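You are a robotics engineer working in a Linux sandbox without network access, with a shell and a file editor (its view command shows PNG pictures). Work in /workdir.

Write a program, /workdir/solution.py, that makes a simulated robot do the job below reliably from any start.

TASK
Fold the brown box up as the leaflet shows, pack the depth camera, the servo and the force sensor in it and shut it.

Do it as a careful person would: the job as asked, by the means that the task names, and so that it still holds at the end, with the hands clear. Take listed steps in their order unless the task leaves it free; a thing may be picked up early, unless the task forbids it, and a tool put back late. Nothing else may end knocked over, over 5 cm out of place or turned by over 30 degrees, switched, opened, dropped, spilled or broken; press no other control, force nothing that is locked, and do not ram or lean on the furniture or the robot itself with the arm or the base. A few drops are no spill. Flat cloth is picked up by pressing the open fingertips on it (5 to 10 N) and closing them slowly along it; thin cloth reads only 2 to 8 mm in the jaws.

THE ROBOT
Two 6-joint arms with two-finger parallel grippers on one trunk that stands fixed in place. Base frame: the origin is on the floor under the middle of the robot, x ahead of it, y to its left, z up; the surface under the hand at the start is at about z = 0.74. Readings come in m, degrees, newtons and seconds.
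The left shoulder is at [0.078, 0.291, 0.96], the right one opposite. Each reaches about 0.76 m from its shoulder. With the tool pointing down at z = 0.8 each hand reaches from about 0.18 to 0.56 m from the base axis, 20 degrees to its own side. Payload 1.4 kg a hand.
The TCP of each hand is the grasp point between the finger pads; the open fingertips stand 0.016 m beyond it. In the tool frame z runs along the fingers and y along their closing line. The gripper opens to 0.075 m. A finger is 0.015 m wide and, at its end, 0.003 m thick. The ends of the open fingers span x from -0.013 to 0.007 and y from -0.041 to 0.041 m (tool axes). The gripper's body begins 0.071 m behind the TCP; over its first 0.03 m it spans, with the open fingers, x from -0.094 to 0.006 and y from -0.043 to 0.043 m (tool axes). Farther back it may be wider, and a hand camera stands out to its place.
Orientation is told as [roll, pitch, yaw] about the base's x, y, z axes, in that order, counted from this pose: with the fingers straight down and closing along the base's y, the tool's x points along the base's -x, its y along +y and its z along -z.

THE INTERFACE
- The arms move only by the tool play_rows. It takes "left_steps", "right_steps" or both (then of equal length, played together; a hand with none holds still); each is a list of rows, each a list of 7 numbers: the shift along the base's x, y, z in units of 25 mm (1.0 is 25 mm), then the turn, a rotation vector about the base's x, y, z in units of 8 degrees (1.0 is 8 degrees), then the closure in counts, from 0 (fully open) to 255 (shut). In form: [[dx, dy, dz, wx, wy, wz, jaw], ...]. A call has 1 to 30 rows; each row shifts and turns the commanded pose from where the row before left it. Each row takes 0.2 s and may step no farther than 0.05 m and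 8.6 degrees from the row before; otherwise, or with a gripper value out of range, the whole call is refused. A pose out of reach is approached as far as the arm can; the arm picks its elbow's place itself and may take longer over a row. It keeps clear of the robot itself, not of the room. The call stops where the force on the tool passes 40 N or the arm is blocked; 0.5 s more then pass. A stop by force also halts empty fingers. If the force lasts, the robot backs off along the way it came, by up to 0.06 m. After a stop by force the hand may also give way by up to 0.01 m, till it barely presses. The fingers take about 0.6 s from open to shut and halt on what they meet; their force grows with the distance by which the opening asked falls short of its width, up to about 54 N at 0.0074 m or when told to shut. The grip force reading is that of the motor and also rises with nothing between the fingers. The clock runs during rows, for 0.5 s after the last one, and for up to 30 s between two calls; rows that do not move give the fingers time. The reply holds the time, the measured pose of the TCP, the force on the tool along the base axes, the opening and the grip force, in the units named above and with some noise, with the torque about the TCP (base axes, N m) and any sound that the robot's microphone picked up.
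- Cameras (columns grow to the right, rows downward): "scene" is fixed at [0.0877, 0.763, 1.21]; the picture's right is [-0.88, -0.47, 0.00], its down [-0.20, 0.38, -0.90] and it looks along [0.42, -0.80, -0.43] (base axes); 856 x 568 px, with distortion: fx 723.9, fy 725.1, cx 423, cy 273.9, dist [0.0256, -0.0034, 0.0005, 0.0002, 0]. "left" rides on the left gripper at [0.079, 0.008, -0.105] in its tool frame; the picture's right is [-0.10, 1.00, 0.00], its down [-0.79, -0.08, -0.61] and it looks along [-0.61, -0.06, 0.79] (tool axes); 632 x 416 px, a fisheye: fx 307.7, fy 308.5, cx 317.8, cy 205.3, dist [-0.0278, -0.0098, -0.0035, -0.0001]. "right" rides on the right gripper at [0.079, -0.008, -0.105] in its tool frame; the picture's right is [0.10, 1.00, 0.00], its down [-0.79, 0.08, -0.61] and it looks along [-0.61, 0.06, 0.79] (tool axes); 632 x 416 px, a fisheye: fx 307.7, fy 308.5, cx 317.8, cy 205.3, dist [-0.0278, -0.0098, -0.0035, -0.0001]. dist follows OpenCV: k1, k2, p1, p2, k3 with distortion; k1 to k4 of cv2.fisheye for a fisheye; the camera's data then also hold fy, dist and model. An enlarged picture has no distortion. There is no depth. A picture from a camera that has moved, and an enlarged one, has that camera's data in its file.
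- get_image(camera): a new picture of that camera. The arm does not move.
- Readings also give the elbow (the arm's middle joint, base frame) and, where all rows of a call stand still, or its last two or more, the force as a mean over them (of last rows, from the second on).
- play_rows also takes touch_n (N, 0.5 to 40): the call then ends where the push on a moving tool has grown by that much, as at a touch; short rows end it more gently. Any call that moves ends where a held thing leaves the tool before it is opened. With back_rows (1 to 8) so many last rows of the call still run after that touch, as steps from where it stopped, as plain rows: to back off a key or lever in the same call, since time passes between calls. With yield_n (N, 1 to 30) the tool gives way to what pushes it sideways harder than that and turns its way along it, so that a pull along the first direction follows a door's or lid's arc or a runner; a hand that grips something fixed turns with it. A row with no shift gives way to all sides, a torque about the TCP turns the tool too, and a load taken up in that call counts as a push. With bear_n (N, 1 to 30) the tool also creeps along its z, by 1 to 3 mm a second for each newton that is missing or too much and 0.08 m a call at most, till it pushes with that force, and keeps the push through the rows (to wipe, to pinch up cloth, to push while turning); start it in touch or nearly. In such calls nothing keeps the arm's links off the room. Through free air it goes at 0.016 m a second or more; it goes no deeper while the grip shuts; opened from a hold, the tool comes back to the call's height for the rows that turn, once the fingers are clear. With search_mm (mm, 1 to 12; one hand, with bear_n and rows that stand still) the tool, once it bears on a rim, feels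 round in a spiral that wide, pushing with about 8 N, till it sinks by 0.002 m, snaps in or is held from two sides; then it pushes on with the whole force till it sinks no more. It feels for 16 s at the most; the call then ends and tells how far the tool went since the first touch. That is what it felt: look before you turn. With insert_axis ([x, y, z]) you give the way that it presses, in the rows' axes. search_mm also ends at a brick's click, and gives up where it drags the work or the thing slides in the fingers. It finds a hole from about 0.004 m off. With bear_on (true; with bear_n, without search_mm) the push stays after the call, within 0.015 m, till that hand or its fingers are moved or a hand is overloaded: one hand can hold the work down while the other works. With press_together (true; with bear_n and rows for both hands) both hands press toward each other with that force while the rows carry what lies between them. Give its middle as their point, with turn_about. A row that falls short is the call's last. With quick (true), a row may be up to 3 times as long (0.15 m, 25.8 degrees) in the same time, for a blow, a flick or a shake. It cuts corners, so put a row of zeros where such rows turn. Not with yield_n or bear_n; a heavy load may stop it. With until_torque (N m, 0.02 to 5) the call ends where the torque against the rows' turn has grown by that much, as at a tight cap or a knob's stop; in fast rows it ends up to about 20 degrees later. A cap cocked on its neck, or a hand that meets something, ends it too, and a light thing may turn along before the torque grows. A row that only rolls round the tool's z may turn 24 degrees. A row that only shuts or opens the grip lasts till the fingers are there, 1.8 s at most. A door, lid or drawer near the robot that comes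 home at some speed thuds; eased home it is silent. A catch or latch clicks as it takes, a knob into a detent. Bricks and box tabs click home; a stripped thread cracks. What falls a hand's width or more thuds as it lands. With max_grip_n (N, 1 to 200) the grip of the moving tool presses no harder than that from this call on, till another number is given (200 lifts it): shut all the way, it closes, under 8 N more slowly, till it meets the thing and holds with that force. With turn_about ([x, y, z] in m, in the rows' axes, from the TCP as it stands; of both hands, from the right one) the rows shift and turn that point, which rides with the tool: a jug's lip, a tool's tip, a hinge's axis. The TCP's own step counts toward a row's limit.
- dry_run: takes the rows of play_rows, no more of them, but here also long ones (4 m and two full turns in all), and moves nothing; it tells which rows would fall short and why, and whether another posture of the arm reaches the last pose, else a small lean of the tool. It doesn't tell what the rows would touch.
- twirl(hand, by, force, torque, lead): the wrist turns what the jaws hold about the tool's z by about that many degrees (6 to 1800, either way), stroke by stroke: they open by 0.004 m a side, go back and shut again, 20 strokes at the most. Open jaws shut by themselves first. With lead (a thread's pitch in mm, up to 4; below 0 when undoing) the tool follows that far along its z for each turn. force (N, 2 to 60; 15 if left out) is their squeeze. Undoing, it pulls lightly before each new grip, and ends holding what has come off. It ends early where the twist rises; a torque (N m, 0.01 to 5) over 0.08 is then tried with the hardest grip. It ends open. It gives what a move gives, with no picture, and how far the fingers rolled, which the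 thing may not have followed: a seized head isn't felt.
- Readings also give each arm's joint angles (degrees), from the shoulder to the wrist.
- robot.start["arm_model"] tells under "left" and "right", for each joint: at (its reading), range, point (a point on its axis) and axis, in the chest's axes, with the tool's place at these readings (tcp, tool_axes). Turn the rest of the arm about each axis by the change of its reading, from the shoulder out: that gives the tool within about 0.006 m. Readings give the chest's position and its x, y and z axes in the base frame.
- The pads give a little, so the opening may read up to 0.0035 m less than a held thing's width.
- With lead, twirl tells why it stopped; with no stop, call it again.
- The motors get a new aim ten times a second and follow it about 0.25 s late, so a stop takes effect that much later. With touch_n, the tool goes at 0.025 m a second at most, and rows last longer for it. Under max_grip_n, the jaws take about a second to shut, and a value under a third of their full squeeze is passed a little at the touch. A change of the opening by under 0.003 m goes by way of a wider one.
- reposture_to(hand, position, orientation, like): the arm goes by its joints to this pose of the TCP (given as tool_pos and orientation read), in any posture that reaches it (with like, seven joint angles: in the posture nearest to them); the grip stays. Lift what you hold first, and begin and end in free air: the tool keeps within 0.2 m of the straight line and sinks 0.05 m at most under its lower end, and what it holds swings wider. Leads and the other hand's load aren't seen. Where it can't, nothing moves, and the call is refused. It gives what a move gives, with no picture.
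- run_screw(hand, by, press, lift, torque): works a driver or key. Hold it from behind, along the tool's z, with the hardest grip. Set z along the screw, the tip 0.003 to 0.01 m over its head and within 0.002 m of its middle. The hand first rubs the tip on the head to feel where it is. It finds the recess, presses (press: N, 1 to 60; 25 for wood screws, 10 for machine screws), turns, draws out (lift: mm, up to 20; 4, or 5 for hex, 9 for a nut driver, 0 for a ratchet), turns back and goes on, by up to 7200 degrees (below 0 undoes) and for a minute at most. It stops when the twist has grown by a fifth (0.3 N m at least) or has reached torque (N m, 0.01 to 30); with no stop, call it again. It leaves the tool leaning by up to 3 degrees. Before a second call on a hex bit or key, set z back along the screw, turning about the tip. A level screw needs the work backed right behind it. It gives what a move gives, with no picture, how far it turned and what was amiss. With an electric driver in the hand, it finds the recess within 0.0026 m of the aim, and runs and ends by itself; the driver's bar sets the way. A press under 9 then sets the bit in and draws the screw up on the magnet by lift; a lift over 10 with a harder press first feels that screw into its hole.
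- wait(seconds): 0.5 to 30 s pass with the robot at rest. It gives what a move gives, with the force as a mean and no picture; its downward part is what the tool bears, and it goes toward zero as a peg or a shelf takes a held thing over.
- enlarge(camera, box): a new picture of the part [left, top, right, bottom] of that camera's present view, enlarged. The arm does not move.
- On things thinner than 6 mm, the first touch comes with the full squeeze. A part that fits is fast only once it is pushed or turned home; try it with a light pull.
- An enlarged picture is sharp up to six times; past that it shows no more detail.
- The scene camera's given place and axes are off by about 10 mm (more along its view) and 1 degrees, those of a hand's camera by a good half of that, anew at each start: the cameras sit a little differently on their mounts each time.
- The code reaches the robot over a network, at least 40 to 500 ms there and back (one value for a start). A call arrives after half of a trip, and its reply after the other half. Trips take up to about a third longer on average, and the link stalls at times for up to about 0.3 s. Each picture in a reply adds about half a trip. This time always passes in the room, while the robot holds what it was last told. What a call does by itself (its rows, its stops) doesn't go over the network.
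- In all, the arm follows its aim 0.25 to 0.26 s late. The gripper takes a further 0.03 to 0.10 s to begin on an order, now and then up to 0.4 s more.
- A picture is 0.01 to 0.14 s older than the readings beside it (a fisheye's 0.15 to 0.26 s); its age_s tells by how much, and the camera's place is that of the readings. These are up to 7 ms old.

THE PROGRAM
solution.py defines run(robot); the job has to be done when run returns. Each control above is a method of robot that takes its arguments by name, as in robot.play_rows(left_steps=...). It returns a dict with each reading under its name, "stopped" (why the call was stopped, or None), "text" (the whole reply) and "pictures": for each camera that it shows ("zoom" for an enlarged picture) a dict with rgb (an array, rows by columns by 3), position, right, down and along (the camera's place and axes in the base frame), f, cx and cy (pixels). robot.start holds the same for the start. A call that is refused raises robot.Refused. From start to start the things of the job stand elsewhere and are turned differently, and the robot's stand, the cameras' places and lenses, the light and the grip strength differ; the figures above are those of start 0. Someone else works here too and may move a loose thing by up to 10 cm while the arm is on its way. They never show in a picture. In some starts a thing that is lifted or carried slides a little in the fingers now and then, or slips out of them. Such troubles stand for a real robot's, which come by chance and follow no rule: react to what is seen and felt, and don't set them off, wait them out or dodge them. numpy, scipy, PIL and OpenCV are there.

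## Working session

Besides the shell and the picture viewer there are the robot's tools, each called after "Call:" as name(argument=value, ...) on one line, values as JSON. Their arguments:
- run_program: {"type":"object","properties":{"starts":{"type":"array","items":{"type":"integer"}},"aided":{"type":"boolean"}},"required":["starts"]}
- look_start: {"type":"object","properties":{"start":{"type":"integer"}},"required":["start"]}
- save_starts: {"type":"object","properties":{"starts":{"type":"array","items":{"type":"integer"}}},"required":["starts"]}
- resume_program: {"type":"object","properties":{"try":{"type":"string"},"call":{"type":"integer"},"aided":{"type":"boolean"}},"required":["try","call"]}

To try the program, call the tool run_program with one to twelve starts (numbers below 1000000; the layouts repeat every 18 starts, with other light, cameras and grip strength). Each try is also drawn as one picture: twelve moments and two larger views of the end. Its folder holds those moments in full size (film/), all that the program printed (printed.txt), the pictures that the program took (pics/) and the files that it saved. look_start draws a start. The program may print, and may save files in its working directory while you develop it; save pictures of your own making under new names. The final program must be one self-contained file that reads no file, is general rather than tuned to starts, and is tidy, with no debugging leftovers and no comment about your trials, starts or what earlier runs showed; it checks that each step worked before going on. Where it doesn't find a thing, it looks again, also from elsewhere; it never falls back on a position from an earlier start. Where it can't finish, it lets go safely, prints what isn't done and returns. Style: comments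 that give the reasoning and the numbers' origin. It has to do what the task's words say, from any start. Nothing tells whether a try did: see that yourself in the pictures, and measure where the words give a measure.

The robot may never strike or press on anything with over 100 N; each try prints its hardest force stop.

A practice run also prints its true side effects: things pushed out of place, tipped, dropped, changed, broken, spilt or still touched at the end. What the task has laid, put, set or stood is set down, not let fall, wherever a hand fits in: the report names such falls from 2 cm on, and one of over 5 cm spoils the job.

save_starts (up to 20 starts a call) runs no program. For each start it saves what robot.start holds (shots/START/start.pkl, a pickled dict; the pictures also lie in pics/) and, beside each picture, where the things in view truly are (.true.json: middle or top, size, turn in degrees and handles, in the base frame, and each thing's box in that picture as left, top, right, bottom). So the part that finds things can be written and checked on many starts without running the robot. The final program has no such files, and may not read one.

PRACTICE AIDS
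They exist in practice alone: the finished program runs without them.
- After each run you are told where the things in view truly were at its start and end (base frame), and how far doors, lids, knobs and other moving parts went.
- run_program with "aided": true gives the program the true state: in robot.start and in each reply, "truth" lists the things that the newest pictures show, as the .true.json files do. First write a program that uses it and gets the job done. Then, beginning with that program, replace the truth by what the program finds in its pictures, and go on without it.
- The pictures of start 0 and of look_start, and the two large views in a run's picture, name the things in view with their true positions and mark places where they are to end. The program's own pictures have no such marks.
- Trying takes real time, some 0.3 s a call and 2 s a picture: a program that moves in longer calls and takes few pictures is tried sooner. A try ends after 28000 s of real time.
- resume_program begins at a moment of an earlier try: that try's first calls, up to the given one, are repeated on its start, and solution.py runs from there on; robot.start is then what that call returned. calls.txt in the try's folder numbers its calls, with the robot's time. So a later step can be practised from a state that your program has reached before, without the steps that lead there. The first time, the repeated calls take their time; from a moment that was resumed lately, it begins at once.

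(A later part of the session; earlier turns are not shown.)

```bash
cd /workdir && cat src/a_geom.py src/b_box.py src/c_track.py
```

```text
import cv2
import numpy as np
from scipy.spatial.transform import Rotation

TABLE = 0.74                      # height of the table top, as the task gives it
MM = 0.001
X, Y, Z = np.eye(3)
DOWN = np.diag([-1.0, 1.0, -1.0])  # the tool's axes at orientation [0, 0, 0]
TIP = 0.016                       # the fingertips stand this far beyond the TCP
OPEN = 75.0                       # widest opening, mm


def rot(vec):
    """Rotation matrix of a rotation vector in radians."""
    return cv2.Rodrigues(np.asarray(vec, float))[0]


def turn(axis, degrees):
    return rot(np.asarray(axis, float) * np.radians(degrees))


def rotvec(matrix):
    return Rotation.from_matrix(matrix).as_rotvec()


def norm(vec):
    return np.linalg.norm(vec, axis=-1)


def unit(vec):
    vec = np.asarray(vec, float)
    return vec / (norm(vec)[..., None] + 1e-12)


def dot(a, b):
    return (a * b).sum(-1)


def cross(a, b):
    """np.cross without its overhead, which would dominate the kinematics."""
    a, b = np.asarray(a), np.asarray(b)
    return a[..., [1, 2, 0]] * b[..., [2, 0, 1]] - a[..., [2, 0, 1]] * b[..., [1, 2, 0]]


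def spins(axes, points):
    """Twists (6 x n: velocity of the origin, then spin) of turns about axes through points."""
    return np.hstack([cross(points, axes), axes]).T


def shifts(ways):
    """Twists (6 x n) of shifts along ways."""
    return np.hstack([ways, np.zeros_like(ways)]).T


def inside(polygon, points):
    """Which 2-D points lie in the polygon (even-odd rule)."""
    a, b = polygon, np.roll(polygon, -1, 0)
    x, y = points[..., 0, None], points[..., 1, None]
    at = a[:, 0] + (y - a[:, 1]) * (b[:, 0] - a[:, 0]) / (b[:, 1] - a[:, 1] + 1e-15)
    return (((a[:, 1] > y) != (b[:, 1] > y)) & (x < at)).sum(-1) % 2 == 1


def sample(image, pixels):
    """Bilinear values of an image at pixels (..., 2)."""
    if len(pixels) == 0:
        return np.zeros(pixels.shape[:-1] + image.shape[2:])
    flat = np.float32(pixels).reshape(len(pixels), -1, 2)
    out = cv2.remap(image, flat, None, cv2.INTER_LINEAR, borderMode=cv2.BORDER_CONSTANT)
    return out.reshape(pixels.shape[:-1] + image.shape[2:])


class Lens:
    """Maps between a camera's own axes and its pixels."""

    def __init__(self, picture):
        self.f = np.array([picture['f'], picture.get('fy', picture['f'])])
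        self.c = np.array([picture['cx'], picture['cy']])
        self.fisheye = picture.get('model') == 'fisheye'
        dist = list(picture.get('dist', [0] * 5))
        # The tangential terms of the scene camera are below a tenth of a pixel.
        self.k = dist[:4] if self.fisheye else [dist[0], dist[1], dist[4], 0]

    def stretch(self, r):
        k, s = self.k, r * r
        return 1 + s * (k[0] + s * (k[1] + s * (k[2] + s * k[3])))

    def pixels(self, points):
        side = norm(points[..., :2]) + 1e-12
        angle = np.minimum(np.arctan2(side, points[..., 2]), 1.4 if self.fisheye else 1.0)
        r = angle if self.fisheye else np.tan(angle)
        return self.c + self.f * points[..., :2] * (r * self.stretch(r) / side)[..., None]

    def rays(self, pixels):
        off = (pixels - self.c) / self.f
        seen = r = np.minimum(norm(off), 1.15)
        for _ in range(8):
            r = seen / self.stretch(r)
        angle = (r if self.fisheye else np.arctan(r))[..., None]
        return np.concatenate([unit(off) * np.sin(angle), np.cos(angle)], -1)


class Chain:
    """An arm's kinematics from robot.start['arm_model'], and a model of their errors.

    The errors are 6 joint offsets, 6 of the arm's foot, the sag of 5 joints for each metre
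    of the gripper's lever, and 6 of the camera's mount. USUAL and SPREAD are their size for
    this make of arm; their values are found anew from pictures of the blank.
    """

    JOINTS = [0, 1, 3, 4, 5, 6]    # the third of the seven readings is no joint
    USUAL = np.r_[0, 0.003, 0.003, 0, 0, 0, 0, 0, -0.002, 0.002, -0.015, 0, 0.019, 0.008, 0.04, 0.03, 0.01, [0] * 6]
    SPREAD = np.r_[0.014, 0.006, 0.006, [0.035] * 3, 0.01, 0.002, 0.003, 0.003, 0.004, 0.003,
                   0.006, 0.008, 0.02, 0.025, 0.02, [0.006] * 3, [0.009] * 3]

    def __init__(self, model, chest):
        self.at = np.radians(model['at'])[self.JOINTS]
        self.range = np.radians(model['range'])[self.JOINTS]
        self.point = np.array(model['point'])[self.JOINTS] + chest
        self.axis = unit(np.array(model['axis'])[self.JOINTS])
        self.tcp = np.array(model['tcp']) + chest
        self.axes = Rotation.from_matrix(np.array(model['tool_axes']).T).as_matrix()

    def forward(self, q):
        """TCP, tool axes, joint axes and joint points as the readings would tell them."""
        R, t, axes, points = np.eye(3), np.zeros(3), [], []
        for axis, point, angle in zip(self.axis, self.point, q - self.at):
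            axes.append(R @ axis)
            points.append(R @ point + t)
            R = R @ rot(axis * angle)
            t = points[-1] - R @ point
        return R @ self.tcp + t, R @ self.axes, np.array(axes), np.array(points)

    @staticmethod
    def levers(p, R, axes, points):
        """The lever of the gripper's weight about each joint."""
        return cross(p + R @ [-0.035, 0, -0.1] - points, axes)[:, 2]

    def true(self, q, err):
        """The same as forward, with the errors put in."""
        sag = self.levers(*self.forward(q)) * np.r_[0, err[12:17]]
        p, R, axes, points = self.forward(q + err[:6] + sag)
        foot = rot(err[9:12])
        return points[0] + foot @ (p - points[0]) + err[6:9], foot @ R, axes, points

    def solve(self, p, R, q, err=None):
        """Joint angles near q for a pose: a read one, or with err a true one. None if there are none."""
        weight = np.array([1, 1, 1, 0.2, 0.2, 0.2])
        for _ in range(40):
            p1, R1, axes, points = self.forward(q) if err is None else self.true(q, err)
            miss = np.r_[p - p1, cv2.Rodrigues(R @ R1.T)[0][:, 0]] * weight
            if np.abs(miss).max() < 2e-5:
                return q
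            J = np.hstack([cross(axes, p1 - points), axes]).T * weight[:, None]
            step = np.linalg.solve(J.T @ J + 1e-5 * np.eye(6), J.T @ miss)
            q = q + step * min(1, 0.4 / np.abs(step).max())
        return None

    def margin(self, q):
        """Degrees left to the nearest joint limit."""
        if q is None:
            return -90.0
        return np.degrees(min((q - self.range[:, 0]).min(), (self.range[:, 1] - q).min()))


# ---------------------------------------------------------------- the blank
# Measured in mm on pictures of the flat blank. u runs across the box, v from its front
# wall to its lid, and the origin is on the table under the middle of the base.
CARD = 3.0


def mirrored(half):
    return half + [(-u, v) for u, v in reversed(half)]


def blank_panels():
    """name: (parent, a point of the crease, the way out from the crease, outline)."""
    panels = {
        'base': (None, (0, 0), (0, 1), mirrored([(91.6, -69.1), (91.6, 69.1)])),
        'front': ('base', (0, -69.1), (0, -1), mirrored([(92.6, -114.1), (92.6, -69.1)])),
        'top': ('front', (0, -114.1), (0, -1), mirrored([(88.6, -120.8), (88.6, -114.1)])),
        'inner': ('top', (0, -120.8), (0, -1), mirrored(
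            [(33, -163.6), (34.5, -166.7), (65.5, -166.7), (67, -163.6), (85.5, -163.6), (88.6, -120.8)])),
        'back': ('base', (0, 69.1), (0, 1), mirrored([(91.3, 69.1), (91.3, 114.1)])),
        'lid': ('back', (0, 114.1), (0, 1), mirrored([(87.0, 114.1), (87.0, 242.1)])),
        'flap': ('lid', (0, 242.1), (0, 1), mirrored([(82, 242.1), (70.5, 278.8)])),
    }
    paired = {
        'side': ('base', (91.6, 0), (1, 0), [(91.6, -66.5), (136.6, -66.5), (136.6, 66.5), (91.6, 66.5)]),
        'front ear': ('side', (114.5, -65.7), (0, -1),
                      [(94.5, -124.3), (124.4, -124.3), (134.4, -104.4), (134.4, -65.7), (94.5, -65.7)]),
        'back ear': ('side', (114.5, 65.7), (0, 1),
                     [(94.5, 65.7), (134.4, 65.7), (134.4, 98.4), (124.4, 118.3), (94.5, 118.3)]),
        'wing': ('lid', (87.0, 190), (1, 0),
                 [(87.0, 121), (94, 122.5), (101.8, 127.3), (109.4, 135.6), (117, 147.7),
                  (123.8, 161.6), (123.8, 221.3), (87.0, 235.5)]),
    }
    for name, (parent, at, out, outline) in paired.items():
        for s in (1, -1):
            panels[name, s] = ((parent, s) if parent in paired else parent, (s * at[0], at[1]),
                               (s * out[0], out[1]), [(s * u, v) for u, v in outline[::s]])
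    return panels


class Panel:
    """A stiff piece of the blank, in m and in the flat blank's axes."""

    def __init__(self, index, parent, at, out, outline):
        self.index, self.parent = index, parent
        self.at = np.array([*at, CARD / 2]) * MM
        self.out = np.array([*out, 0.0])
        self.axis = cross(self.out, Z)             # folding turns about this axis
        self.outline = np.array(outline) * MM       # anticlockwise
        self.length = ((self.outline - self.at[:2]) @ self.out[:2]).max() / MM
        self.line = [index] + (parent.line if parent else [])


PANELS = {}
for _name, (_parent, *_rest) in blank_panels().items():
    PANELS[_name] = Panel(len(PANELS), PANELS.get(_parent), *_rest)
SLOT = [(32, -64.9), (32, -60), (68.5, -60), (68.5, -64.9)]


def blank_edges(step=4 * MM):
    """Points along all cuts and creases: place, way out of the panel, panel, and whether it is a cut."""
    rows = []
    loops = [(panel, panel.outline) for panel in PANELS.values()]
    loops += [(PANELS['base'], np.array([(s * u, v) for u, v in SLOT[::s]]) * MM) for s in (1, -1)]
    for panel, loop in loops:
        for a, b in zip(loop, np.roll(loop, -1, 0)):
            count, out = int(norm(b - a) / step), unit([b[1] - a[1], a[0] - b[0]])
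            for k in range(count if count > 1 else 0):
                at = a + (b - a) * (k + 0.5) / count
                beside = [other for other in PANELS.values() if inside(other.outline, at + 0.3 * MM * out)]
                if not any(other.parent is panel for other in beside):
                    rows.append([*at, CARD / 2 * MM, *out, 0, panel.index, panel.parent not in beside])
    rows = np.array(rows)
    return rows[:, :3], rows[:, 3:6], rows[:, 6].astype(int), rows[:, 7] > 0


def blank_rims(step=20 * MM):
    """The panels' outlines in pieces short enough to be drawn straight in a fisheye's picture."""
    rows = np.array([[*at, CARD / 2 * MM, panel.index] for panel in PANELS.values()
                     for a, b in zip(panel.outline, np.roll(panel.outline, -1, 0))
                     for at in np.linspace(a, b, int(norm(b - a) / step) + 1, endpoint=False)])
    return rows[:, :3], rows[:, 3].astype(int)


EDGE_AT, EDGE_OUT, EDGE_PANEL, EDGE_CUT = blank_edges()
EDGE_PARENT = np.array([(panel.parent or panel).index for panel in PANELS.values()])[EDGE_PANEL]
RIM_AT, RIM_PANEL = blank_rims()
HANGS_ON = np.array([[k in panel.line for k in range(1, len(PANELS))] for panel in PANELS.values()])


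class Shape:
    """The box in one state: x, y, lift, two tilts, yaw, then each crease's angle (radians)."""

    def __init__(self, state):
        self.state = state
        self.angle = np.degrees(np.r_[0, state[6:]])
        R, t = [rot([state[3], state[4], 0]) @ rot(Z * state[5])], [state[:3] + Z * TABLE]
        for panel in list(PANELS.values())[1:]:
            k = panel.parent.index
            R.append(R[k] @ rot(panel.axis * state[5 + panel.index]))
            t.append(t[k] + (R[k] - R[-1]) @ panel.at)
        self.R, self.t = np.array(R), np.array(t)

    def point(self, name, flat):
        """Where a panel's point, given in mm on the flat blank, now is."""
        k = PANELS[name].index
        return np.asarray(flat, float) * MM @ self.R[k].T + self.t[k]

    def local(self, point, name='base'):
        k = PANELS[name].index
        return (point - self.t[k]) @ self.R[k] / MM

    def twists(self):
        panels = list(PANELS.values())[1:]
        axes = np.array([self.R[p.index] @ p.axis for p in panels])
        points = np.array([self.R[p.index] @ p.at + self.t[p.index] for p in panels])
        return np.hstack([shifts(np.eye(3)), spins(np.eye(3), self.t[0]), spins(axes, points)])

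    def hides(self, eye, points, own):
        """Which points (on the panels own) lie behind another panel."""
        hidden = np.zeros(len(points), bool)
        for panel in PANELS.values():
            k = panel.index
            e, p = (eye - self.t[k]) @ self.R[k], (points - self.t[k]) @ self.R[k]
            for level in (0.2 * MM, (CARD - 0.2) * MM):
                part = (level - e[2]) / (p[:, 2] - e[2] + 1e-12)
                test = np.flatnonzero((part > 0) & (part < 1) & (own != k) & ~hidden)
                hidden[test] = inside(panel.outline, e[:2] + part[test, None] * (p[test] - e)[:, :2])
        return hidden

    def edges(self, eye):
        """The edge points as an eye sees them: the rim of the face that it sees, the far rim
        of the cut (the same where the cut is turned away), the way out, the way along, and
        whether it is an edge at all: a crease is round and shows only as a skyline."""
        R = self.R[EDGE_PANEL]
        mid = np.einsum('nij,nj->ni', R, EDGE_AT) + self.t[EDGE_PANEL]
        out, up = np.einsum('nij,nj->ni', R, EDGE_OUT), R[:, :, 2]
        along = cross(up, out)
        across = unit(cross(along, eye - mid))
        across *= np.sign(dot(across, out))[:, None]
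        skyline = dot(across, np.einsum('nij,nj->ni', self.R[EDGE_PARENT], EDGE_OUT)) < 0
        face = np.where(EDGE_CUT[:, None], np.sign(dot(eye - mid, up))[:, None] * up, across) * CARD / 2 * MM
        shows = EDGE_CUT & (dot(eye - mid, out) > 0)
        return mid + face, np.where(shows[:, None], mid - face, mid + face), out, along, EDGE_CUT | skyline


# ---------------------------------------------------------------- seeing
APEXES = np.array([[4.7, -39.8, 16], [4.7, 39.8, 16]]) * MM    # the open fingers' corners, tool axes


def tint(pictures):
    """A camera's colour cast. The white table is the bluest large thing that it sees."""
    rgb = np.float32([picture['rgb'][::4, ::4] for picture in pictures]).reshape(-1, 3)
    rgb = rgb[rgb.max(1) < 245]
    white = np.median(rgb[rgb[:, 2] >= np.percentile(rgb[:, 2], 85)], 0)
    return white / white.mean()


def brownness(rgb):
    """Card gives about 0.2 in any light, the table and the fingers about 0."""
    return (rgb[..., 0] - rgb[..., 2]) / (rgb.sum(-1) + 20)


def square(size):
    return np.ones((size, size), np.uint8)


class View:
    """A picture of a hand's camera, with the arm's joints at that time."""

    def __init__(self, eye, picture, q, cast):
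        self.eye, self.q, self.lens = eye, q, Lens(picture)
        self.rgb = rgb = cv2.GaussianBlur(np.float32(picture['rgb']), (0, 0), 0.6) / np.float32(cast)
        soft = cv2.GaussianBlur(rgb, (0, 0), 1.0)
        card = (brownness(soft) > 0.1) & (soft[..., 1] > 0.55 * soft[..., 0]) & (soft[..., 0] > 20)
        level = max(np.percentile(np.r_[0, soft[..., 0][card]], 70), 0.6 * np.percentile(soft, 95))
        # Hands hide what lies behind them, so nothing is concluded where the picture is dark grey.
        dark = np.uint8(~card & (soft.max(2) < 0.56 * level))
        dark = cv2.dilate(cv2.morphologyEx(dark, cv2.MORPH_OPEN, square(5)), square(7), borderValue=1)
        self.free = np.float32(1 - dark)
        self.card = (2 * np.float32(card) - 1) * self.free      # 1 card, -1 something else, 0 hidden


def edge_scores(view, at, normal, band, offsets, cut):
    """How well each edge's picture, shifted along its normal by each offset, is explained
    by: card, then a dark cut of band pixels, then anything else."""
    if len(at) == 0:
        return np.zeros((0, len(offsets)))
    blur = max(1.0, 0.8 * (offsets[1] - offsets[0]))
    s = -3 * blur + np.linspace(0, 1, 12) * (band[:, None] + 6 * blur)
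    card = 0.5 - 0.5 * np.tanh(0.85 * s / blur)
    beyond = 0.5 + 0.5 * np.tanh(0.85 * (s - band[:, None]) / blur)
    model = card + np.where(cut, 0.4, 1.0)[:, None] * (1 - card - beyond)
    basis = np.linalg.qr(np.stack([model, beyond], -1))[0]
    along = s[:, None, :, None] + offsets[None, :, None, None]
    pixels = at[:, None, None] + normal[:, None, None] * along
    seen = sample(view.rgb, pixels).astype(float)
    mean = seen.mean(2)
    gain = ((basis.transpose(0, 2, 1)[:, None] @ seen) ** 2).sum((2, 3)) / 12 - (mean ** 2).sum(-1)
    is_card = np.clip((brownness(seen[:, :, :2].mean(2)) - 0.06) / 0.05, 0, 1)
    return np.sqrt(np.maximum(gain, 0)) / (norm(mean) + 30) * is_card * sample(view.free, pixels[:, :, 8])


def finger_apex(bright, near):
    """The pixel of a fingertip, in the brightest of many pictures: only the hand stays dark."""
    left, top, zoom = int(near[0]) - 45, int(near[1]) - 40, 4
    patch = cv2.resize(bright[top:top + 100, left:left + 90], None, fx=zoom, fy=zoom)
    level = (np.percentile(patch[-20 * zoom:], 10) + np.median(patch[:50 * zoom])) / 2
    labels = cv2.connectedComponents(np.uint8(patch < level))[1]
    rows, cols = np.nonzero(labels == np.bincount(labels[-1], minlength=2)[1:].argmax() + 1)
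    tip = np.array([cols[rows < rows.min() + 3 * zoom].mean(), rows.min()])
    return (tip + 0.5) / zoom - 0.5 + [left, top]


class Tracker:
    """One iterated Kalman filter for both arms' errors and the box's state."""

    ARM = len(Chain.SPREAD)
    BOX = slice(2 * ARM, 2 * ARM + 5 + len(PANELS))
    PLACE = BOX.start + np.array([0, 1, 5])
    JITTER = np.r_[[0.5 * MM] * 3, [0.002] * 3]     # what the error model leaves unexplained

    def __init__(self, chains, mounts):
        self.chains, self.mounts, self.unhidden = chains, mounts, {}
        self.x = np.r_[Chain.USUAL, Chain.USUAL, np.zeros(11 + len(PANELS))]
        self.cov = np.diag(np.r_[Chain.SPREAD, Chain.SPREAD, [1e-4] * (5 + len(PANELS)), self.JITTER] ** 2)

    def arm_slice(self, eye):
        return slice(eye * self.ARM, (eye + 1) * self.ARM)

    def errors(self, eye):
        return self.x[self.arm_slice(eye)]

    def shape(self):
        return Shape(self.x[self.BOX].copy())

    def reset(self, index, value, spread):
        self.x[index] = value
        self.cov[index, :] = self.cov[:, index] = 0
        self.cov[index, index] = np.square(spread)

    def crease(self, name):
        return self.BOX.start + 5 + PANELS[name].index

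    def spread(self, name):
        """How unsure a crease's angle is, in degrees."""
        return np.degrees(np.sqrt(self.cov[self.crease(name), self.crease(name)]))

    def guess(self, name, angle, spread):
        self.reset(self.crease(name), np.radians(angle), np.radians(spread))

    def loosen(self):
        """The box may have been moved since the last look."""
        self.reset(self.PLACE, self.x[self.PLACE], [0.02, 0.02, 0.1])

    def camera(self, view, x=None):
        """The camera's true place and axes, and its twist for each entry of the state."""
        x = self.x if x is None else x
        err, chain = x[self.arm_slice(view.eye)], self.chains[view.eye]
        p, R, axes, points = chain.true(view.q, err)
        at, facing = self.mounts[view.eye]
        R = rot(x[-3:]) @ R
        place = p + x[-6:-3] + R @ (at + err[17:20])
        twists = np.zeros((6, len(x)))
        twists[:, self.arm_slice(view.eye)] = np.hstack([
            spins(axes, points), shifts(np.eye(3)), spins(np.eye(3), points[0]),
            (spins(axes, points) * chain.levers(p, R, axes, points))[:, 1:], shifts(R.T), spins(R.T, place)])
        twists[:, -6:] = np.hstack([shifts(np.eye(3)), spins(np.eye(3), p)])
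        return place, R @ rot(err[20:23]) @ facing, twists

    def correct(self, H, miss, noise):
        """A plain Kalman step for measurements that differ by miss from what was expected."""
        gain = self.cov @ H.T @ np.linalg.inv(H @ self.cov @ H.T + np.eye(len(miss)) * noise ** 2)
        self.x += gain @ miss
        self.cov -= gain @ H @ self.cov
        self.cov = (self.cov + self.cov.T) / 2

    def see_fingers(self, views):
        """Ties a camera to its hand by where its views show the open fingertips."""
        eye, lens, bright = views[0].eye, views[0].lens, np.max([view.rgb.max(2) for view in views], 0)
        self.unhidden[eye] = np.float32(cv2.erode(np.uint8(bright > 0.55 * np.percentile(bright, 75)), square(9)))
        at, facing = self.mounts[eye]
        mount = np.arange(17, 23) + eye * self.ARM

        def apexes(err):
            return lens.pixels((APEXES - at - err[:3]) @ rot(err[3:]) @ facing).ravel()

        now = apexes(self.x[mount])
        H = np.zeros((4, len(self.x)))
        H[:, mount] = np.array([apexes(self.x[mount] + 1e-5 * way) - now for way in np.eye(6)]).T / 1e-5
        self.correct(H, np.r_[finger_apex(bright, now[:2]), finger_apex(bright, now[2:])] - now, 0.7)

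    @staticmethod
    def silhouette(view, state):
        place, axes = view.camera
        shape, drawn = Shape(state), np.zeros(view.card.shape, np.uint8)
        points = np.einsum('nij,nj->ni', shape.R[RIM_PANEL], RIM_AT) + shape.t[RIM_PANEL]
        pixels = np.int32(view.lens.pixels((points - place) @ axes) * 4)
        for loop in np.split(pixels, np.flatnonzero(np.diff(RIM_PANEL)) + 1):
            cv2.fillPoly(drawn, [loop], 1, shift=2)
        return drawn

    def overlap(self, view, state):
        """How well the box's silhouette in a state covers the card in the view, in pixels."""
        drawn = self.silhouette(view, state)
        return cv2.mean(view.card, drawn)[0] * cv2.countNonZero(drawn)

    def slide(self, view, x, first):
        """Moves the box over the table, in steps from first down, till its silhouette fits."""
        x = x.copy()
        view.camera = self.camera(view, x)[:2]
        state, best = x[self.BOX], self.overlap(view, x[self.BOX])
        way = Shape(state).R[0][:2, 0]
        # Shifts, and turns about the front wall, the base and the lid.
        moves = np.array([[1, 0, 0], [0, 1, 0], [0.7, 0.7, 0], [0.7, -0.7, 0]] + [[*way * k, 6] for k in (-0.7, 0, 1)])
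        while first > 1.5 * MM:
            tries = np.tile(state, (2 * len(moves), 1))
            tries[:, [0, 1, 5]] += np.vstack([moves, -moves]) * first
            scores = [self.overlap(view, tried) for tried in tries]
            if max(scores) > best + 30:
                state[:], best = tries[np.argmax(scores)], max(scores)
            else:
                first /= 2
        return x

    def expect(self, view, x, panels=None):
        """The edges that the view should show in state x, and how they move with the state."""
        place, axes, twists = self.camera(view, x)
        shape = Shape(x[self.BOX])
        rim, far, out, along, use = shape.edges(place)

        def pixels(points):
            return view.lens.pixels((points - place) @ axes)

        use &= sample(view.free, pixels(rim)) > 0.99
        keep = np.flatnonzero(use if panels is None else use & panels[EDGE_PANEL])
        nearer = rim[keep] + np.where(EDGE_CUT[keep, None], -out[keep], 4 * unit(place - rim[keep])) * MM
        keep = keep[~shape.hides(place, nearer, EDGE_PANEL[keep])]
        rim, far, out, along = rim[keep], far[keep], out[keep], along[keep]
        at = pixels(rim)
        slope = np.stack([pixels(rim + 1e-5 * way) - at for way in np.eye(3)], -1) / 1e-5
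        normal = unit(np.einsum('nij,nj->ni', slope, along))[:, ::-1] * [1, -1]
        pull = np.einsum('ni,nij->nj', normal, slope)
        sign = np.sign((pull * out).sum(1))[:, None]
        normal, pull = normal * sign, pull * sign
        band = np.abs(dot(pull, far - rim))
        # A panel seen edge-on shows only its cut: then whichever side has card counts as its face.
        beyond = at + normal * band[:, None]
        swap = ((dot(out, unit(cross(cross(along, place - rim), along))) > 0.98)
                & (sample(view.card, beyond + 3 * normal) > sample(view.card, at - 3 * normal)))[:, None]
        at, normal, pull = np.where(swap, beyond, at), np.where(swap, -normal, normal), np.where(swap, -pull, pull)
        wrench = np.hstack([pull, cross(rim, pull)])
        H = -wrench @ twists
        H[:, self.BOX] = wrench @ shape.twists() * np.c_[np.ones((len(keep), 6)), HANGS_ON[EDGE_PANEL[keep]]]
        return keep, at, normal, band, H

    def scan(self, view, x, name):
        """Tries a crease's angle over the whole range that is in doubt."""
        x, k = x.copy(), self.crease(name)
        view.camera = self.camera(view, x)[:2]
        spread, scores = np.sqrt(self.cov[k, k]), []
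        angles = self.x[k] + np.arange(-3 * spread, 3 * spread, np.radians(2))
        angles = angles[(angles > -0.3) & (angles < 2.4)]
        for x[k] in angles:
            keep, at, normal, band, _ = self.expect(view, x, HANGS_ON[:, PANELS[name].index - 1])
            edges = edge_scores(view, at, normal, band, np.arange(-1.5, 1.6, 1), EDGE_CUT[keep]).max(1)
            crowd = np.exp(-(norm(at[:, None] - at) / 6) ** 2).sum(1)
            scores.append(((np.clip(edges / 0.12, 0, 1.5) - 0.35) / crowd).sum() + self.overlap(view, x[self.BOX]) / 60
                          - ((x[k] - self.x[k]) / spread) ** 2)
        x[k] = angles[np.argmax(scores)]
        return x

    def fit(self, view, x, reach, panels=None):
        """Fits the state to the view's edges, sought within each reach (pixels) in turn.
        Gives the state, its covariance, the edges in view and which of them were found."""
        x, prior = x.copy(), np.linalg.inv(self.cov)
        for radius in reach:
            keep, at, normal, band, H = self.expect(view, x, panels)
            step = max(0.5, radius / 12)
            offsets = np.arange(-radius, radius + 0.01, step)
            score = edge_scores(view, at, normal, band, offsets, EDGE_CUT[keep])
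            best = np.clip((score * (1 - 0.4 * (offsets / radius) ** 2)).argmax(1), 1, len(offsets) - 2)
            low, top, high = (score[np.arange(len(keep)), best + k] for k in (-1, 0, 1))
            miss = offsets[best] + step * np.clip(0.5 * (high - low) / np.maximum(2 * top - low - high, 1e-6), -1, 1)
            trust = np.clip((top - 0.02) / 0.06, 0, 1)
            # Neighbouring points err alike, so each counts for less than its own noise would allow.
            noise, change = max(2.0, radius / 2), np.zeros(len(x))
            for scale in (4, 2, 1, 1, 1):
                left = miss - H @ change
                weight = trust / (1 + (left / (scale * max(0.8, radius / 6))) ** 2) ** 2 / noise ** 2
                info = prior + (H.T * weight) @ H
                change = np.linalg.solve(info, (H.T * weight) @ miss + prior @ (self.x - x))
            x += change
        view.camera = self.camera(view, x)[:2]
        outer = sample(self.silhouette(view, x[self.BOX]), at + normal * (band[:, None] + 4)) == 0
        return x, np.linalg.inv(info), keep, (np.abs(left) < 1.5) & (trust > 0.3), outer

    def follow(self, view):
        """Updates the state from a view. False, with nothing changed, if the view doesn't bear it out."""
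        self.reset(np.arange(-6, 0), 0, self.JITTER)
        doubt = [name for name in list(PANELS)[1:] if self.spread(name) > 5]
        sure = ~HANGS_ON[:, [PANELS[name].index - 1 for name in doubt]].any(1)
        x = self.x
        for first in (16 * MM, 64 * MM):
            x = self.fit(view, self.slide(view, x, first), (14, 8, 5), sure)[0]
            for name in doubt:
                x = self.scan(view, x, name)
            x, cov, keep, found, outer = self.fit(view, x, (8, 5, 3, 3))
            self.last = x, keep, found, outer
            if found[outer].sum() > max(40, 0.7 * outer.sum()):
                self.x, self.cov = x, cov
                return True
        return False
```

```bash
cd /workdir && cat src/d_room.py src/e_arm.py src/f_plan.py
```

```text
# ---------------------------------------------------------------- finding things on the table
def patch(x, y, half_x, half_y):
    """Points (m) that fill a rectangle given in mm."""
    return (np.mgrid[-half_x:half_x + 0.1:2, -half_y:half_y + 0.1:2].reshape(2, -1).T + [x, y]) * MM


def ring(radius):
    angles = np.linspace(0, 2 * np.pi, 48, endpoint=False)
    return np.c_[np.cos(angles), np.sin(angles)] * radius * MM


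def frame(half_x, half_y):
    """Points along a rectangle's four sides, as many on each."""
    run, ends = np.tile(np.linspace(-0.7, 0.7, 12), 2), np.repeat([1, -1], 12)
    return np.vstack([np.c_[run, ends], np.c_[ends, run]]) * [half_x, half_y] * MM


# name: half its size in mm (the jaws close along the second), and its looks as
# (colour, height in mm, points, weight): where that colour should be, and where it should not.
THINGS = {
    'depth camera': ((44, 13), [('black', 19, patch(0, 0, 38, 7), 1), ('black', 19, frame(49, 19), -1),
                                ('black', 19, np.vstack([patch(x, 0, 5, 4) for x in (-52, 52)]), -1)]),
    'servo': ((27, 21), [('purple', 20, patch(0, 0, 18, 4), 0.7), ('purple', 20, frame(27, 13), -0.5),
                         ('black', 20, np.vstack([patch(0, y, 18, 2) for y in (-13, 13)]), 0.3),
                         ('black', 20, frame(32, 27), -0.4)]),
    'force sensor': ((24, 24), [('red', 10, ring(21), 1), ('red', 10, ring(32), -0.7)]),
}
LEAFLET_LEAN = np.radians(30)      # the leaflet is an A3 sheet that leans back on a stand


def colour_mask(view, colour):
    soft = cv2.GaussianBlur(view.rgb, (0, 0), 1.0)
    r, g, b = soft.transpose(2, 0, 1)
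    if colour == 'red':
        red = cv2.morphologyEx(np.uint8(r > 1.65 * g + 8), cv2.MORPH_CLOSE, square(7))
        for rim in cv2.findContours(red, cv2.RETR_EXTERNAL, cv2.CHAIN_APPROX_SIMPLE)[0]:
            cv2.fillConvexPoly(red, cv2.convexHull(rim), 1)       # the ring and the plate in it
        return red
    if colour == 'purple':
        return (b > 1.2 * g + 6) & (r > 1.02 * g)
    return r < 0.5 * cv2.morphologyEx(r, cv2.MORPH_CLOSE, square(91))


class Map:
    """A grid of places over the table, onto which views are thrown at any height."""

    def __init__(self, tracker, views, middle=(0.52, 0), half=(0.42, 0.68), cell=4 * MM):
        self.views, self.cell = views, cell
        self.cameras = [tracker.camera(view)[:2] for view in views]
        self.unhidden = [tracker.unhidden[view.eye] for view in views]
        lines = [np.arange(at - by, at + by, cell) for at, by in zip(middle, half)]
        self.places = np.stack(np.meshgrid(*lines, [TABLE], indexing='ij'), -1)[:, :, 0]

    def share(self, images, shown, height):
        """The images' mean on the level at a height (mm); near views count for more."""
        total, count = 0, 0.5
        for image, seen, view, (place, axes) in zip(images, shown, self.views, self.cameras):
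            rays = (self.places + Z * height * MM - place) @ axes
            pixels, weight = view.lens.pixels(rays), norm(rays) ** -3
            total += weight * sample(np.float32(image * seen), pixels)
            count += weight * sample(seen, pixels)
        return np.float32(total / count)

    def card(self, height):
        return self.share([view.card for view in self.views], [view.free for view in self.views], height)

    def colour(self, colour, height):
        return self.share([colour_mask(view, colour) for view in self.views], self.unhidden, height)

    def match(self, parts, yaws):
        """The best score of a pattern of (map, points, weight), and its x, y and yaw."""
        found = []
        for yaw in np.radians(yaws):
            score = 0
            for image, points, weight in parts:
                cells = np.rint(points @ rot(Z * yaw)[:2, :2].T / self.cell).astype(int)
                reach = np.abs(cells).max()
                kernel = np.zeros((2 * reach + 1,) * 2, np.float32)
                np.add.at(kernel, tuple(cells.T + reach), weight / len(points))
                score += cv2.filter2D(image, -1, kernel, borderType=cv2.BORDER_CONSTANT)
            score = cv2.GaussianBlur(score, (0, 0), 2 * MM / self.cell)
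            found.append((score.max(), *self.places.reshape(-1, 3)[score.argmax(), :2], yaw))
        return max(found)[0], np.array(max(found)[1:])

    def find_box(self, state):
        """The place of the box, folded as in state, or None."""
        shape = Shape(np.r_[0, 0, -TABLE, 0, 0, 0, state[6:]])
        grid = np.mgrid[-140:140:7, -170:280:7, 0:1].reshape(3, -1).T
        points = np.vstack([shape.point(name, grid[inside(panel.outline, grid * MM)]) for name, panel in PANELS.items()])
        level = np.rint(points[:, 2] / 0.025) * 25
        score, place = self.match([(self.card(height), points[level == height, :2], np.mean(level == height))
                                   for height in set(level)], range(0, 360, 4))
        return place if score > 0.4 else None

    def find_thing(self, name):
        """A thing's place, or None."""
        (long, wide), looks = THINGS[name]
        maps = {key: self.colour(*key) for key in {look[:2] for look in looks}}
        score, place = self.match([(maps[look[:2]], *look[2:]) for look in looks], range(0, 180 if long > wide else 1, 4))
        self.score = score
        return place if score > 0.35 else None

    def find_leaflet(self):
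        """Points all over the leaflet, found by its four brown drawings and the paper beside them."""
        sin, cos = np.sin(LEAFLET_LEAN), np.cos(LEAFLET_LEAN)
        parts = []
        for up, brown, paper in ((40, (100, -100), (160, 50, -50, -150)), (70, (100, -100), (160, 30, -50, -150)),
                                 (145, (-151,), (-206, -101)), (223, (147,), (203, 98))):
            for spots, weight in ((brown, 1), (paper, -0.25)):
                points = np.vstack([patch(up * sin, across, 0, 18 * abs(weight)) for across in spots])
                parts.append((self.card(up * cos), points, weight * len(spots) / 9))
        score, (x, y, yaw) = self.match(parts, range(-70, 71, 3))
        self.score = score
        up, across = np.mgrid[0:305:16j, -210:210:22j].reshape(2, -1) * MM
        points = np.c_[up * sin, across, up * cos] @ rot(Z * yaw).T + [x, y, TABLE]
        return points if score > 0.45 else points[:0]

    def find_edge(self):
        """The table's near edge, where the dark floor begins: its normal and its distance from the origin."""
        light = self.share([view.rgb[..., 0] / np.percentile(view.rgb, 95) for view in self.views], self.unhidden, 0)
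        x, y, yaw = self.match([(light, patch(10 * s, 0, 2, 350), s) for s in (1, -1)], range(-60, 61))[1]
        inward = np.array([np.cos(yaw), np.sin(yaw)])
        return inward, inward @ [x, y]


# ---------------------------------------------------------------- moving
class Trouble(Exception):
    """A step could not be done."""


class OutOfReach(Trouble):
    """No posture fits a plan."""


class Aim:
    """A true pose of the TCP, the opening in mm, and the force that the hand is to exert at a point."""

    def __init__(self, p, R, gap, force=(0, 0, 0), at=None, torque=(0, 0, 0)):
        self.p, self.R, self.gap = np.asarray(p, float), R, gap
        self.force, self.torque = np.asarray(force, float), np.asarray(torque, float)
        self.at = self.p + R[:, 2] * TIP if at is None else at

    def moved(self, by):
        return Aim(self.p + by, self.R, self.gap, self.force, self.at + by, self.torque)

    def pushing(self, force):
        return Aim(self.p, self.R, self.gap, force, self.at, self.torque)

    def slack(self, gap=None):
        """The same pose with no force, and with another opening if one is given."""
        return Aim(self.p, self.R, self.gap if gap is None else gap, at=self.at)


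def tip_aim(point, R, gap, finger=None, force=(0, 0, 0), torque=(0, 0, 0)):
    """Puts at point the middle between the fingertips, or the pad's end that lies toward finger."""
    side = 0 if finger is None else np.sign(R[:, 1] @ finger)
    return Aim(point - R @ [0, side * gap / 2 * MM, TIP], R, gap, force, point, torque)


class Arm:
    STIFFNESS = np.array([300, 380, 380, 15, 11, 11])     # of the joints, N m per radian

    def __init__(self, name, eye, tracker):
        self.name, self.eye, self.tracker, self.chain = name, eye, tracker, tracker.chains[eye]
        self.side = 1 - 2 * eye
        self.lead = np.zeros(6)        # by which the command must lead the joints in free air
        self.boost = 0                 # N by which it must be told to press harder than is wanted
        self.pressing = False

    def read(self, reply):
        name = self.name
        self.read_p = np.array(reply[name + '_tool_pos'])
        self.read_R = Rotation.from_euler('xyz', reply[name + '_orientation'], degrees=True).as_matrix() @ DOWN
        joints = np.radians(reply[name + '_joint angles'])[Chain.JOINTS]
        q = self.chain.solve(self.read_p, self.read_R, joints)
        self.q = joints if q is None else q
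        self.force = np.array(reply.get(name + '_mean force', reply[name + '_contact_force']))
        self.torque = np.array(reply[name + '_ft_torque'])
        self.gap, self.grip = reply[name + '_finger_gap'] / MM, reply[name + '_finger_force']

    def resync(self):
        """After a stop the robot goes on from where the hand is."""
        self.told_p, self.told_R, self.told_q = self.read_p, self.read_R, self.q

    def pose(self, q=None):
        return self.chain.true(self.q if q is None else q, self.tracker.errors(self.eye))[:2]

    def tip(self, finger=None):
        p, R = self.pose()
        side = 0 if finger is None else np.sign(R[:, 1] @ finger)
        return p + R @ [0, side * self.gap / 2 * MM, TIP]

    def joints(self, aim, near=None):
        return self.chain.solve(aim.p, aim.R, self.q if near is None else near, self.tracker.errors(self.eye))

    def strain(self, q, aim):
        """How far the command must lead the soft joints for the hand to exert the aim's force."""
        axes, points = self.chain.forward(q)[2:]
        return (axes * (cross(aim.at - points, aim.force) + aim.torque)).sum(1) / self.STIFFNESS

    def rows(self, way, step, swing):
        """Rows through a way of (joint angles, opening)."""
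        rows = []
        for q, gap in way:
            p, R = self.chain.forward(q)[:2]
            shift, spin = p - self.told_p, np.degrees(rotvec(R @ self.told_R.T))
            count = int(max(norm(shift) / (step * MM), norm(spin) / swing)) + 1
            for k in range(1, count + 1):
                now = self.told_gap + (gap - self.told_gap) * k / count
                rows.append([*shift / count / 0.025, *spin / count / 8, np.clip(255 * (1 - now / OPEN), 0, 255)])
            self.told_p, self.told_R, self.told_q, self.told_gap = p, R, q, gap
        return np.array(rows).tolist()


class Rig:
    """Both arms and their cameras."""

    def __init__(self, robot, start):
        self.robot, self.clicks, self.still = robot, 0, True
        names = ('left', 'right')
        self.tracker = Tracker([Chain(start['arm_model'][n], start['chest position']) for n in names], [])
        self.arms = [Arm(name, eye, self.tracker) for eye, name in enumerate(names)]
        self.take(start)
        for arm in self.arms:
            arm.resync()
            arm.told_gap = OPEN
            picture = start['pictures'][arm.name]
            axes = Rotation.from_matrix(np.transpose([picture[k] for k in ('right', 'down', 'along')]))
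            self.tracker.mounts.append((arm.read_R.T @ (picture['position'] - arm.read_p),
                                        arm.read_R.T @ axes.as_matrix()))

    def take(self, reply):
        for arm in self.arms:
            arm.read(reply)
        self.clicks += reply.get('text', '').count('click')
        return reply

    def wait(self, seconds):
        self.take(self.robot.wait(seconds=seconds))
        self.still = True

    def rest(self):
        """The arm creeps on for a second after its last row, and a picture is 0.2 s old."""
        if not self.still:
            self.wait(0.5)

    def play(self, ways, step=40, swing=8, **options):
        """Plays ways of joint angles for one or both arms. False if it was cut short."""
        rows = {arm: arm.rows(way, step, swing) for arm, way in ways.items()}
        count, self.still = max(map(len, rows.values())), False
        for own in rows.values():
            own += [[0] * 6 + own[-1][6:]] * (count - len(own))
        for first in range(0, count, 30):
            steps = {arm.name + '_steps': own[first:first + 30] for arm, own in rows.items()}
            reply = self.take(self.robot.play_rows(**steps, **options))
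            if reply['stopped'] or 'out of reach' in reply['text']:
                for arm in ways:
                    arm.resync()
                return False
        return True

    def way(self, arm, aims):
        way, q = [], arm.q
        for aim in aims:
            q = arm.joints(aim, q)
            if arm.chain.margin(q) < 0:
                raise Trouble(f'the {arm.name} arm cannot reach its place')
            way.append((q + arm.strain(q, aim) + arm.lead, aim.gap))
        return way

    def move(self, arm, *aims, **options):
        return self.play({arm: self.way(arm, aims)}, **options)

    def settle(self, arm, aim, within=1.2):
        """In free air: makes up for the joints' friction."""
        q = loose_joints(arm, aim, arm.q)
        for _ in range(3):
            self.rest()
            if norm(arm.pose()[0] - aim.p) < within * MM:
                break
            self.play({arm: [(q + np.clip(arm.told_q - arm.q, -0.05, 0.05), aim.gap)]})
        arm.lead = arm.told_q - q

    def jaws(self, arm, gap, **options):
        self.play({arm: [(arm.told_q, gap)]}, **options)

    def bear(self, arm, aim):
        """Presses down with the aim's force on whatever the fingertips have met. Slack in the
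        joints makes the height uncertain, so it is taken from the readings, as is the force."""
        press, arm.boost = -aim.force[2], 0
        for _ in range(4):
            height = arm.pose()[0][2]
            self.move(arm, aim.moved(Z * (height - aim.p[2])).pushing(aim.force - Z * arm.boost))
            if height - arm.pose()[0][2] < 2 * MM:
                arm.boost += np.clip(0.7 * (press - arm.force[2]), -6, 6)
            if arm.force[2] > 0.8 * press:
                break

    def picture(self, arm):
        return self.robot.get_image(camera=arm.name)['pictures'][arm.name]


# ---------------------------------------------------------------- choosing postures
def hand_distance(p, R, gap, points):
    """About how far (mm) points are from a hand. Its shape is taken from pictures of it."""
    x, y, z = ((points - p) @ R).T / MM
    back = TIP / MM - z                                  # counted from the fingertips
    beside = np.abs(y) - gap / 2                         # counted from the pads
    thick = np.interp(back, [0, 35, 52, 66], [3.5, 12, 22, 33])
    finger = np.max([-back, back - 88, x - 6, (-6 - back - x) * 0.7, -88 - x, -beside, (beside - thick) * 0.9], 0)
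    rail = np.max([80 - back, back - 108, x - 6, -94 - x, np.abs(y) - 46], 0)
    motor = np.max([100 - back, back - 230, np.hypot(x + 46, y) - 32], 0)
    camera = np.max([np.abs(back - 148) - 17, x - 104, -40 - x, np.abs(y) - 20], 0)
    return np.min([finger, rail, motor, camera], 0)


def hand_corners(p, R, gap):
    """The corners of a hand that can come lowest, other than the fingertips."""
    corners = [(x, s * y, 16 - back) for s in (1, -1) for x, y, back in (
        (6, gap / 2 + 33, 66), (-85, gap / 2 + 33, 66), (-50, gap / 2 + 15, 45), (104, 20, 148), (90, 20, 131))]
    return p + np.array(corners) * MM @ R.T


def facing(closing, camera=1, roll=0.0, pitch=0.0):
    """Tool axes: fingers down and closing along the level way closing, the camera to its left
    (1) or right (-1). pitch leans the hand toward its camera, roll then leans it toward closing."""
    x = camera * cross(Z, closing)
    R = np.transpose([x, cross(-Z, x), -Z])
    return turn(cross(Z, closing), roll) @ turn(cross(Z, x), pitch) @ R


def home_joints(arm, aim):
    """A first guess of the joint angles for an aim."""
    reach = aim.p - 0.17 * aim.R[:, 2] - 0.044 * aim.R[:, 0] - arm.chain.point[0]
    heading = np.arctan2(reach[1], reach[0])
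    x = rot(-Z * heading) @ aim.R[:, 0]
    return np.array([-heading, 0.7, 1.1, 1.0, 1.57, np.arctan2(-x[1], -x[0] - 0.5 * x[2])])


def arm_balls(arm, q):
    """Balls (middles, radii) that hold a hand, its camera and its forearm."""
    p, R, _, joints = arm.chain.forward(q)
    hand = np.array([(0, 8, 10), (-15, 35, 39), (-44, 90, 56), (-44, 150, 60), (88, 148, 22)]) * MM
    middles = [p + R @ [x, 0, TIP - back] for x, back, _ in hand] + [joints[4]]
    middles += [joints[3] + (joints[2] - joints[3]) * part for part in (0, 0.3, 0.6, 1)]
    return np.array(middles), np.r_[hand[:, 2], 0.058, 0.072, 0.05, 0.06, 0.06]


def apart(balls, others):
    return (norm(balls[0][:, None] - others[0]) - balls[1][:, None] - others[1]).min(initial=1) / MM


def off_trunk(p, R):
    """By how much (mm) the wrist and the camera keep out of the space that the robot guards round its trunk."""
    wrist, camera = p + R @ [-0.044, 0, -0.169], p + R @ [0.088, 0, -0.132]
    return min(wrist[0] - np.interp(wrist[2], [0.96, 1], [0.25, 0.19]), camera[0] - 0.16) / MM


def box_points(shape, skip=()):
    use = ~np.isin(EDGE_PANEL, [PANELS[name].index for name in skip if name in PANELS])
    return np.einsum('nij,nj->ni', shape.R[EDGE_PANEL[use]], EDGE_AT[use]) + shape.t[EDGE_PANEL[use]]


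def thing_points(name, place):
    """Points round the top of a thing that lies at place (x, y, yaw)."""
    long, wide = THINGS[name][0]
    rim = ring(long) if long == wide else np.clip(ring(60), [-long * MM, -wide * MM], [long * MM, wide * MM])
    return np.c_[rim, np.full(len(rim), 0.02)] @ rot(Z * place[2]).T + [*place[:2], TABLE]


class Crease:
    """Axes at a panel's crease, fixed to its parent: out from the crease, along it, and up."""

    def __init__(self, shape, name):
        panel = PANELS[name]
        R, t = shape.R[panel.parent.index], shape.t[panel.parent.index]
        self.at, self.out, self.up = R @ panel.at + t, R @ panel.out, R[:, 2]
        self.axis = R @ panel.axis
        self.angle, self.length = shape.angle[panel.index], panel.length

    def point(self, out, up, along=0.0):
        return self.at + (out * self.out + up * self.up + along * self.axis) * MM


def sind(degrees):
    return np.sin(np.radians(degrees))


def cosd(degrees):
    return np.cos(np.radians(degrees))


def loose_joints(arm, aim, near=None):
    """Joint angles for a pose in passing: where it is out of reach, the hand leans toward the arm's foot."""
    tip = aim.p + aim.R[:, 2] * TIP
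    about = unit(cross(Z, arm.chain.point[0] - tip))
    for lean in range(0, 70, 5):
        R = turn(about, lean) @ aim.R
        eased = Aim(tip - R[:, 2] * TIP, R, aim.gap)
        q = arm.joints(eased, home_joints(arm, eased) if near is None else near)
        if q is not None and q[2] > 0.15 and q[3] < arm.chain.range[3, 1] - 0.04:
            return np.clip(q, *(arm.chain.range + [0.03, -0.03]).T)
    raise Trouble(f'the {arm.name} arm cannot reach its place')


def joint_line(stops, gap):
    """A way straight through postures, in steps of 7 degrees at the most."""
    way = []
    for a, b in zip(stops, stops[1:]):
        way += [(q, gap) for q in np.linspace(a, b, int(np.abs(b - a).max() / 0.12) + 2)[1:]]
    return way


def leaning(arm, point, yaw, lean):
    """Tool axes for a hand over point: turned by yaw from its easiest bearing, and leaning toward its arm's foot."""
    home = unit((arm.chain.point[0] - point) * [1, 1, 0])
    return turn(cross(Z, home), lean) @ turn(Z, yaw) @ facing(cross(home, Z))


NO_BALLS = np.zeros((0, 3)), np.zeros(0)


class Action:
    """A plan with the arm and the settings that were chosen for it."""

    def __init__(self, arm, plan, settings, postures, touched):
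        self.arm, self.plan, self.settings, self.postures, self.touched = arm, plan, settings, postures, touched

    def aims(self, box):
        return self.plan(box, *self.settings)

    def balls(self):
        middles, radii = zip(*[arm_balls(self.arm, q) for q in self.postures])
        return np.vstack(middles), np.hstack(radii)
```

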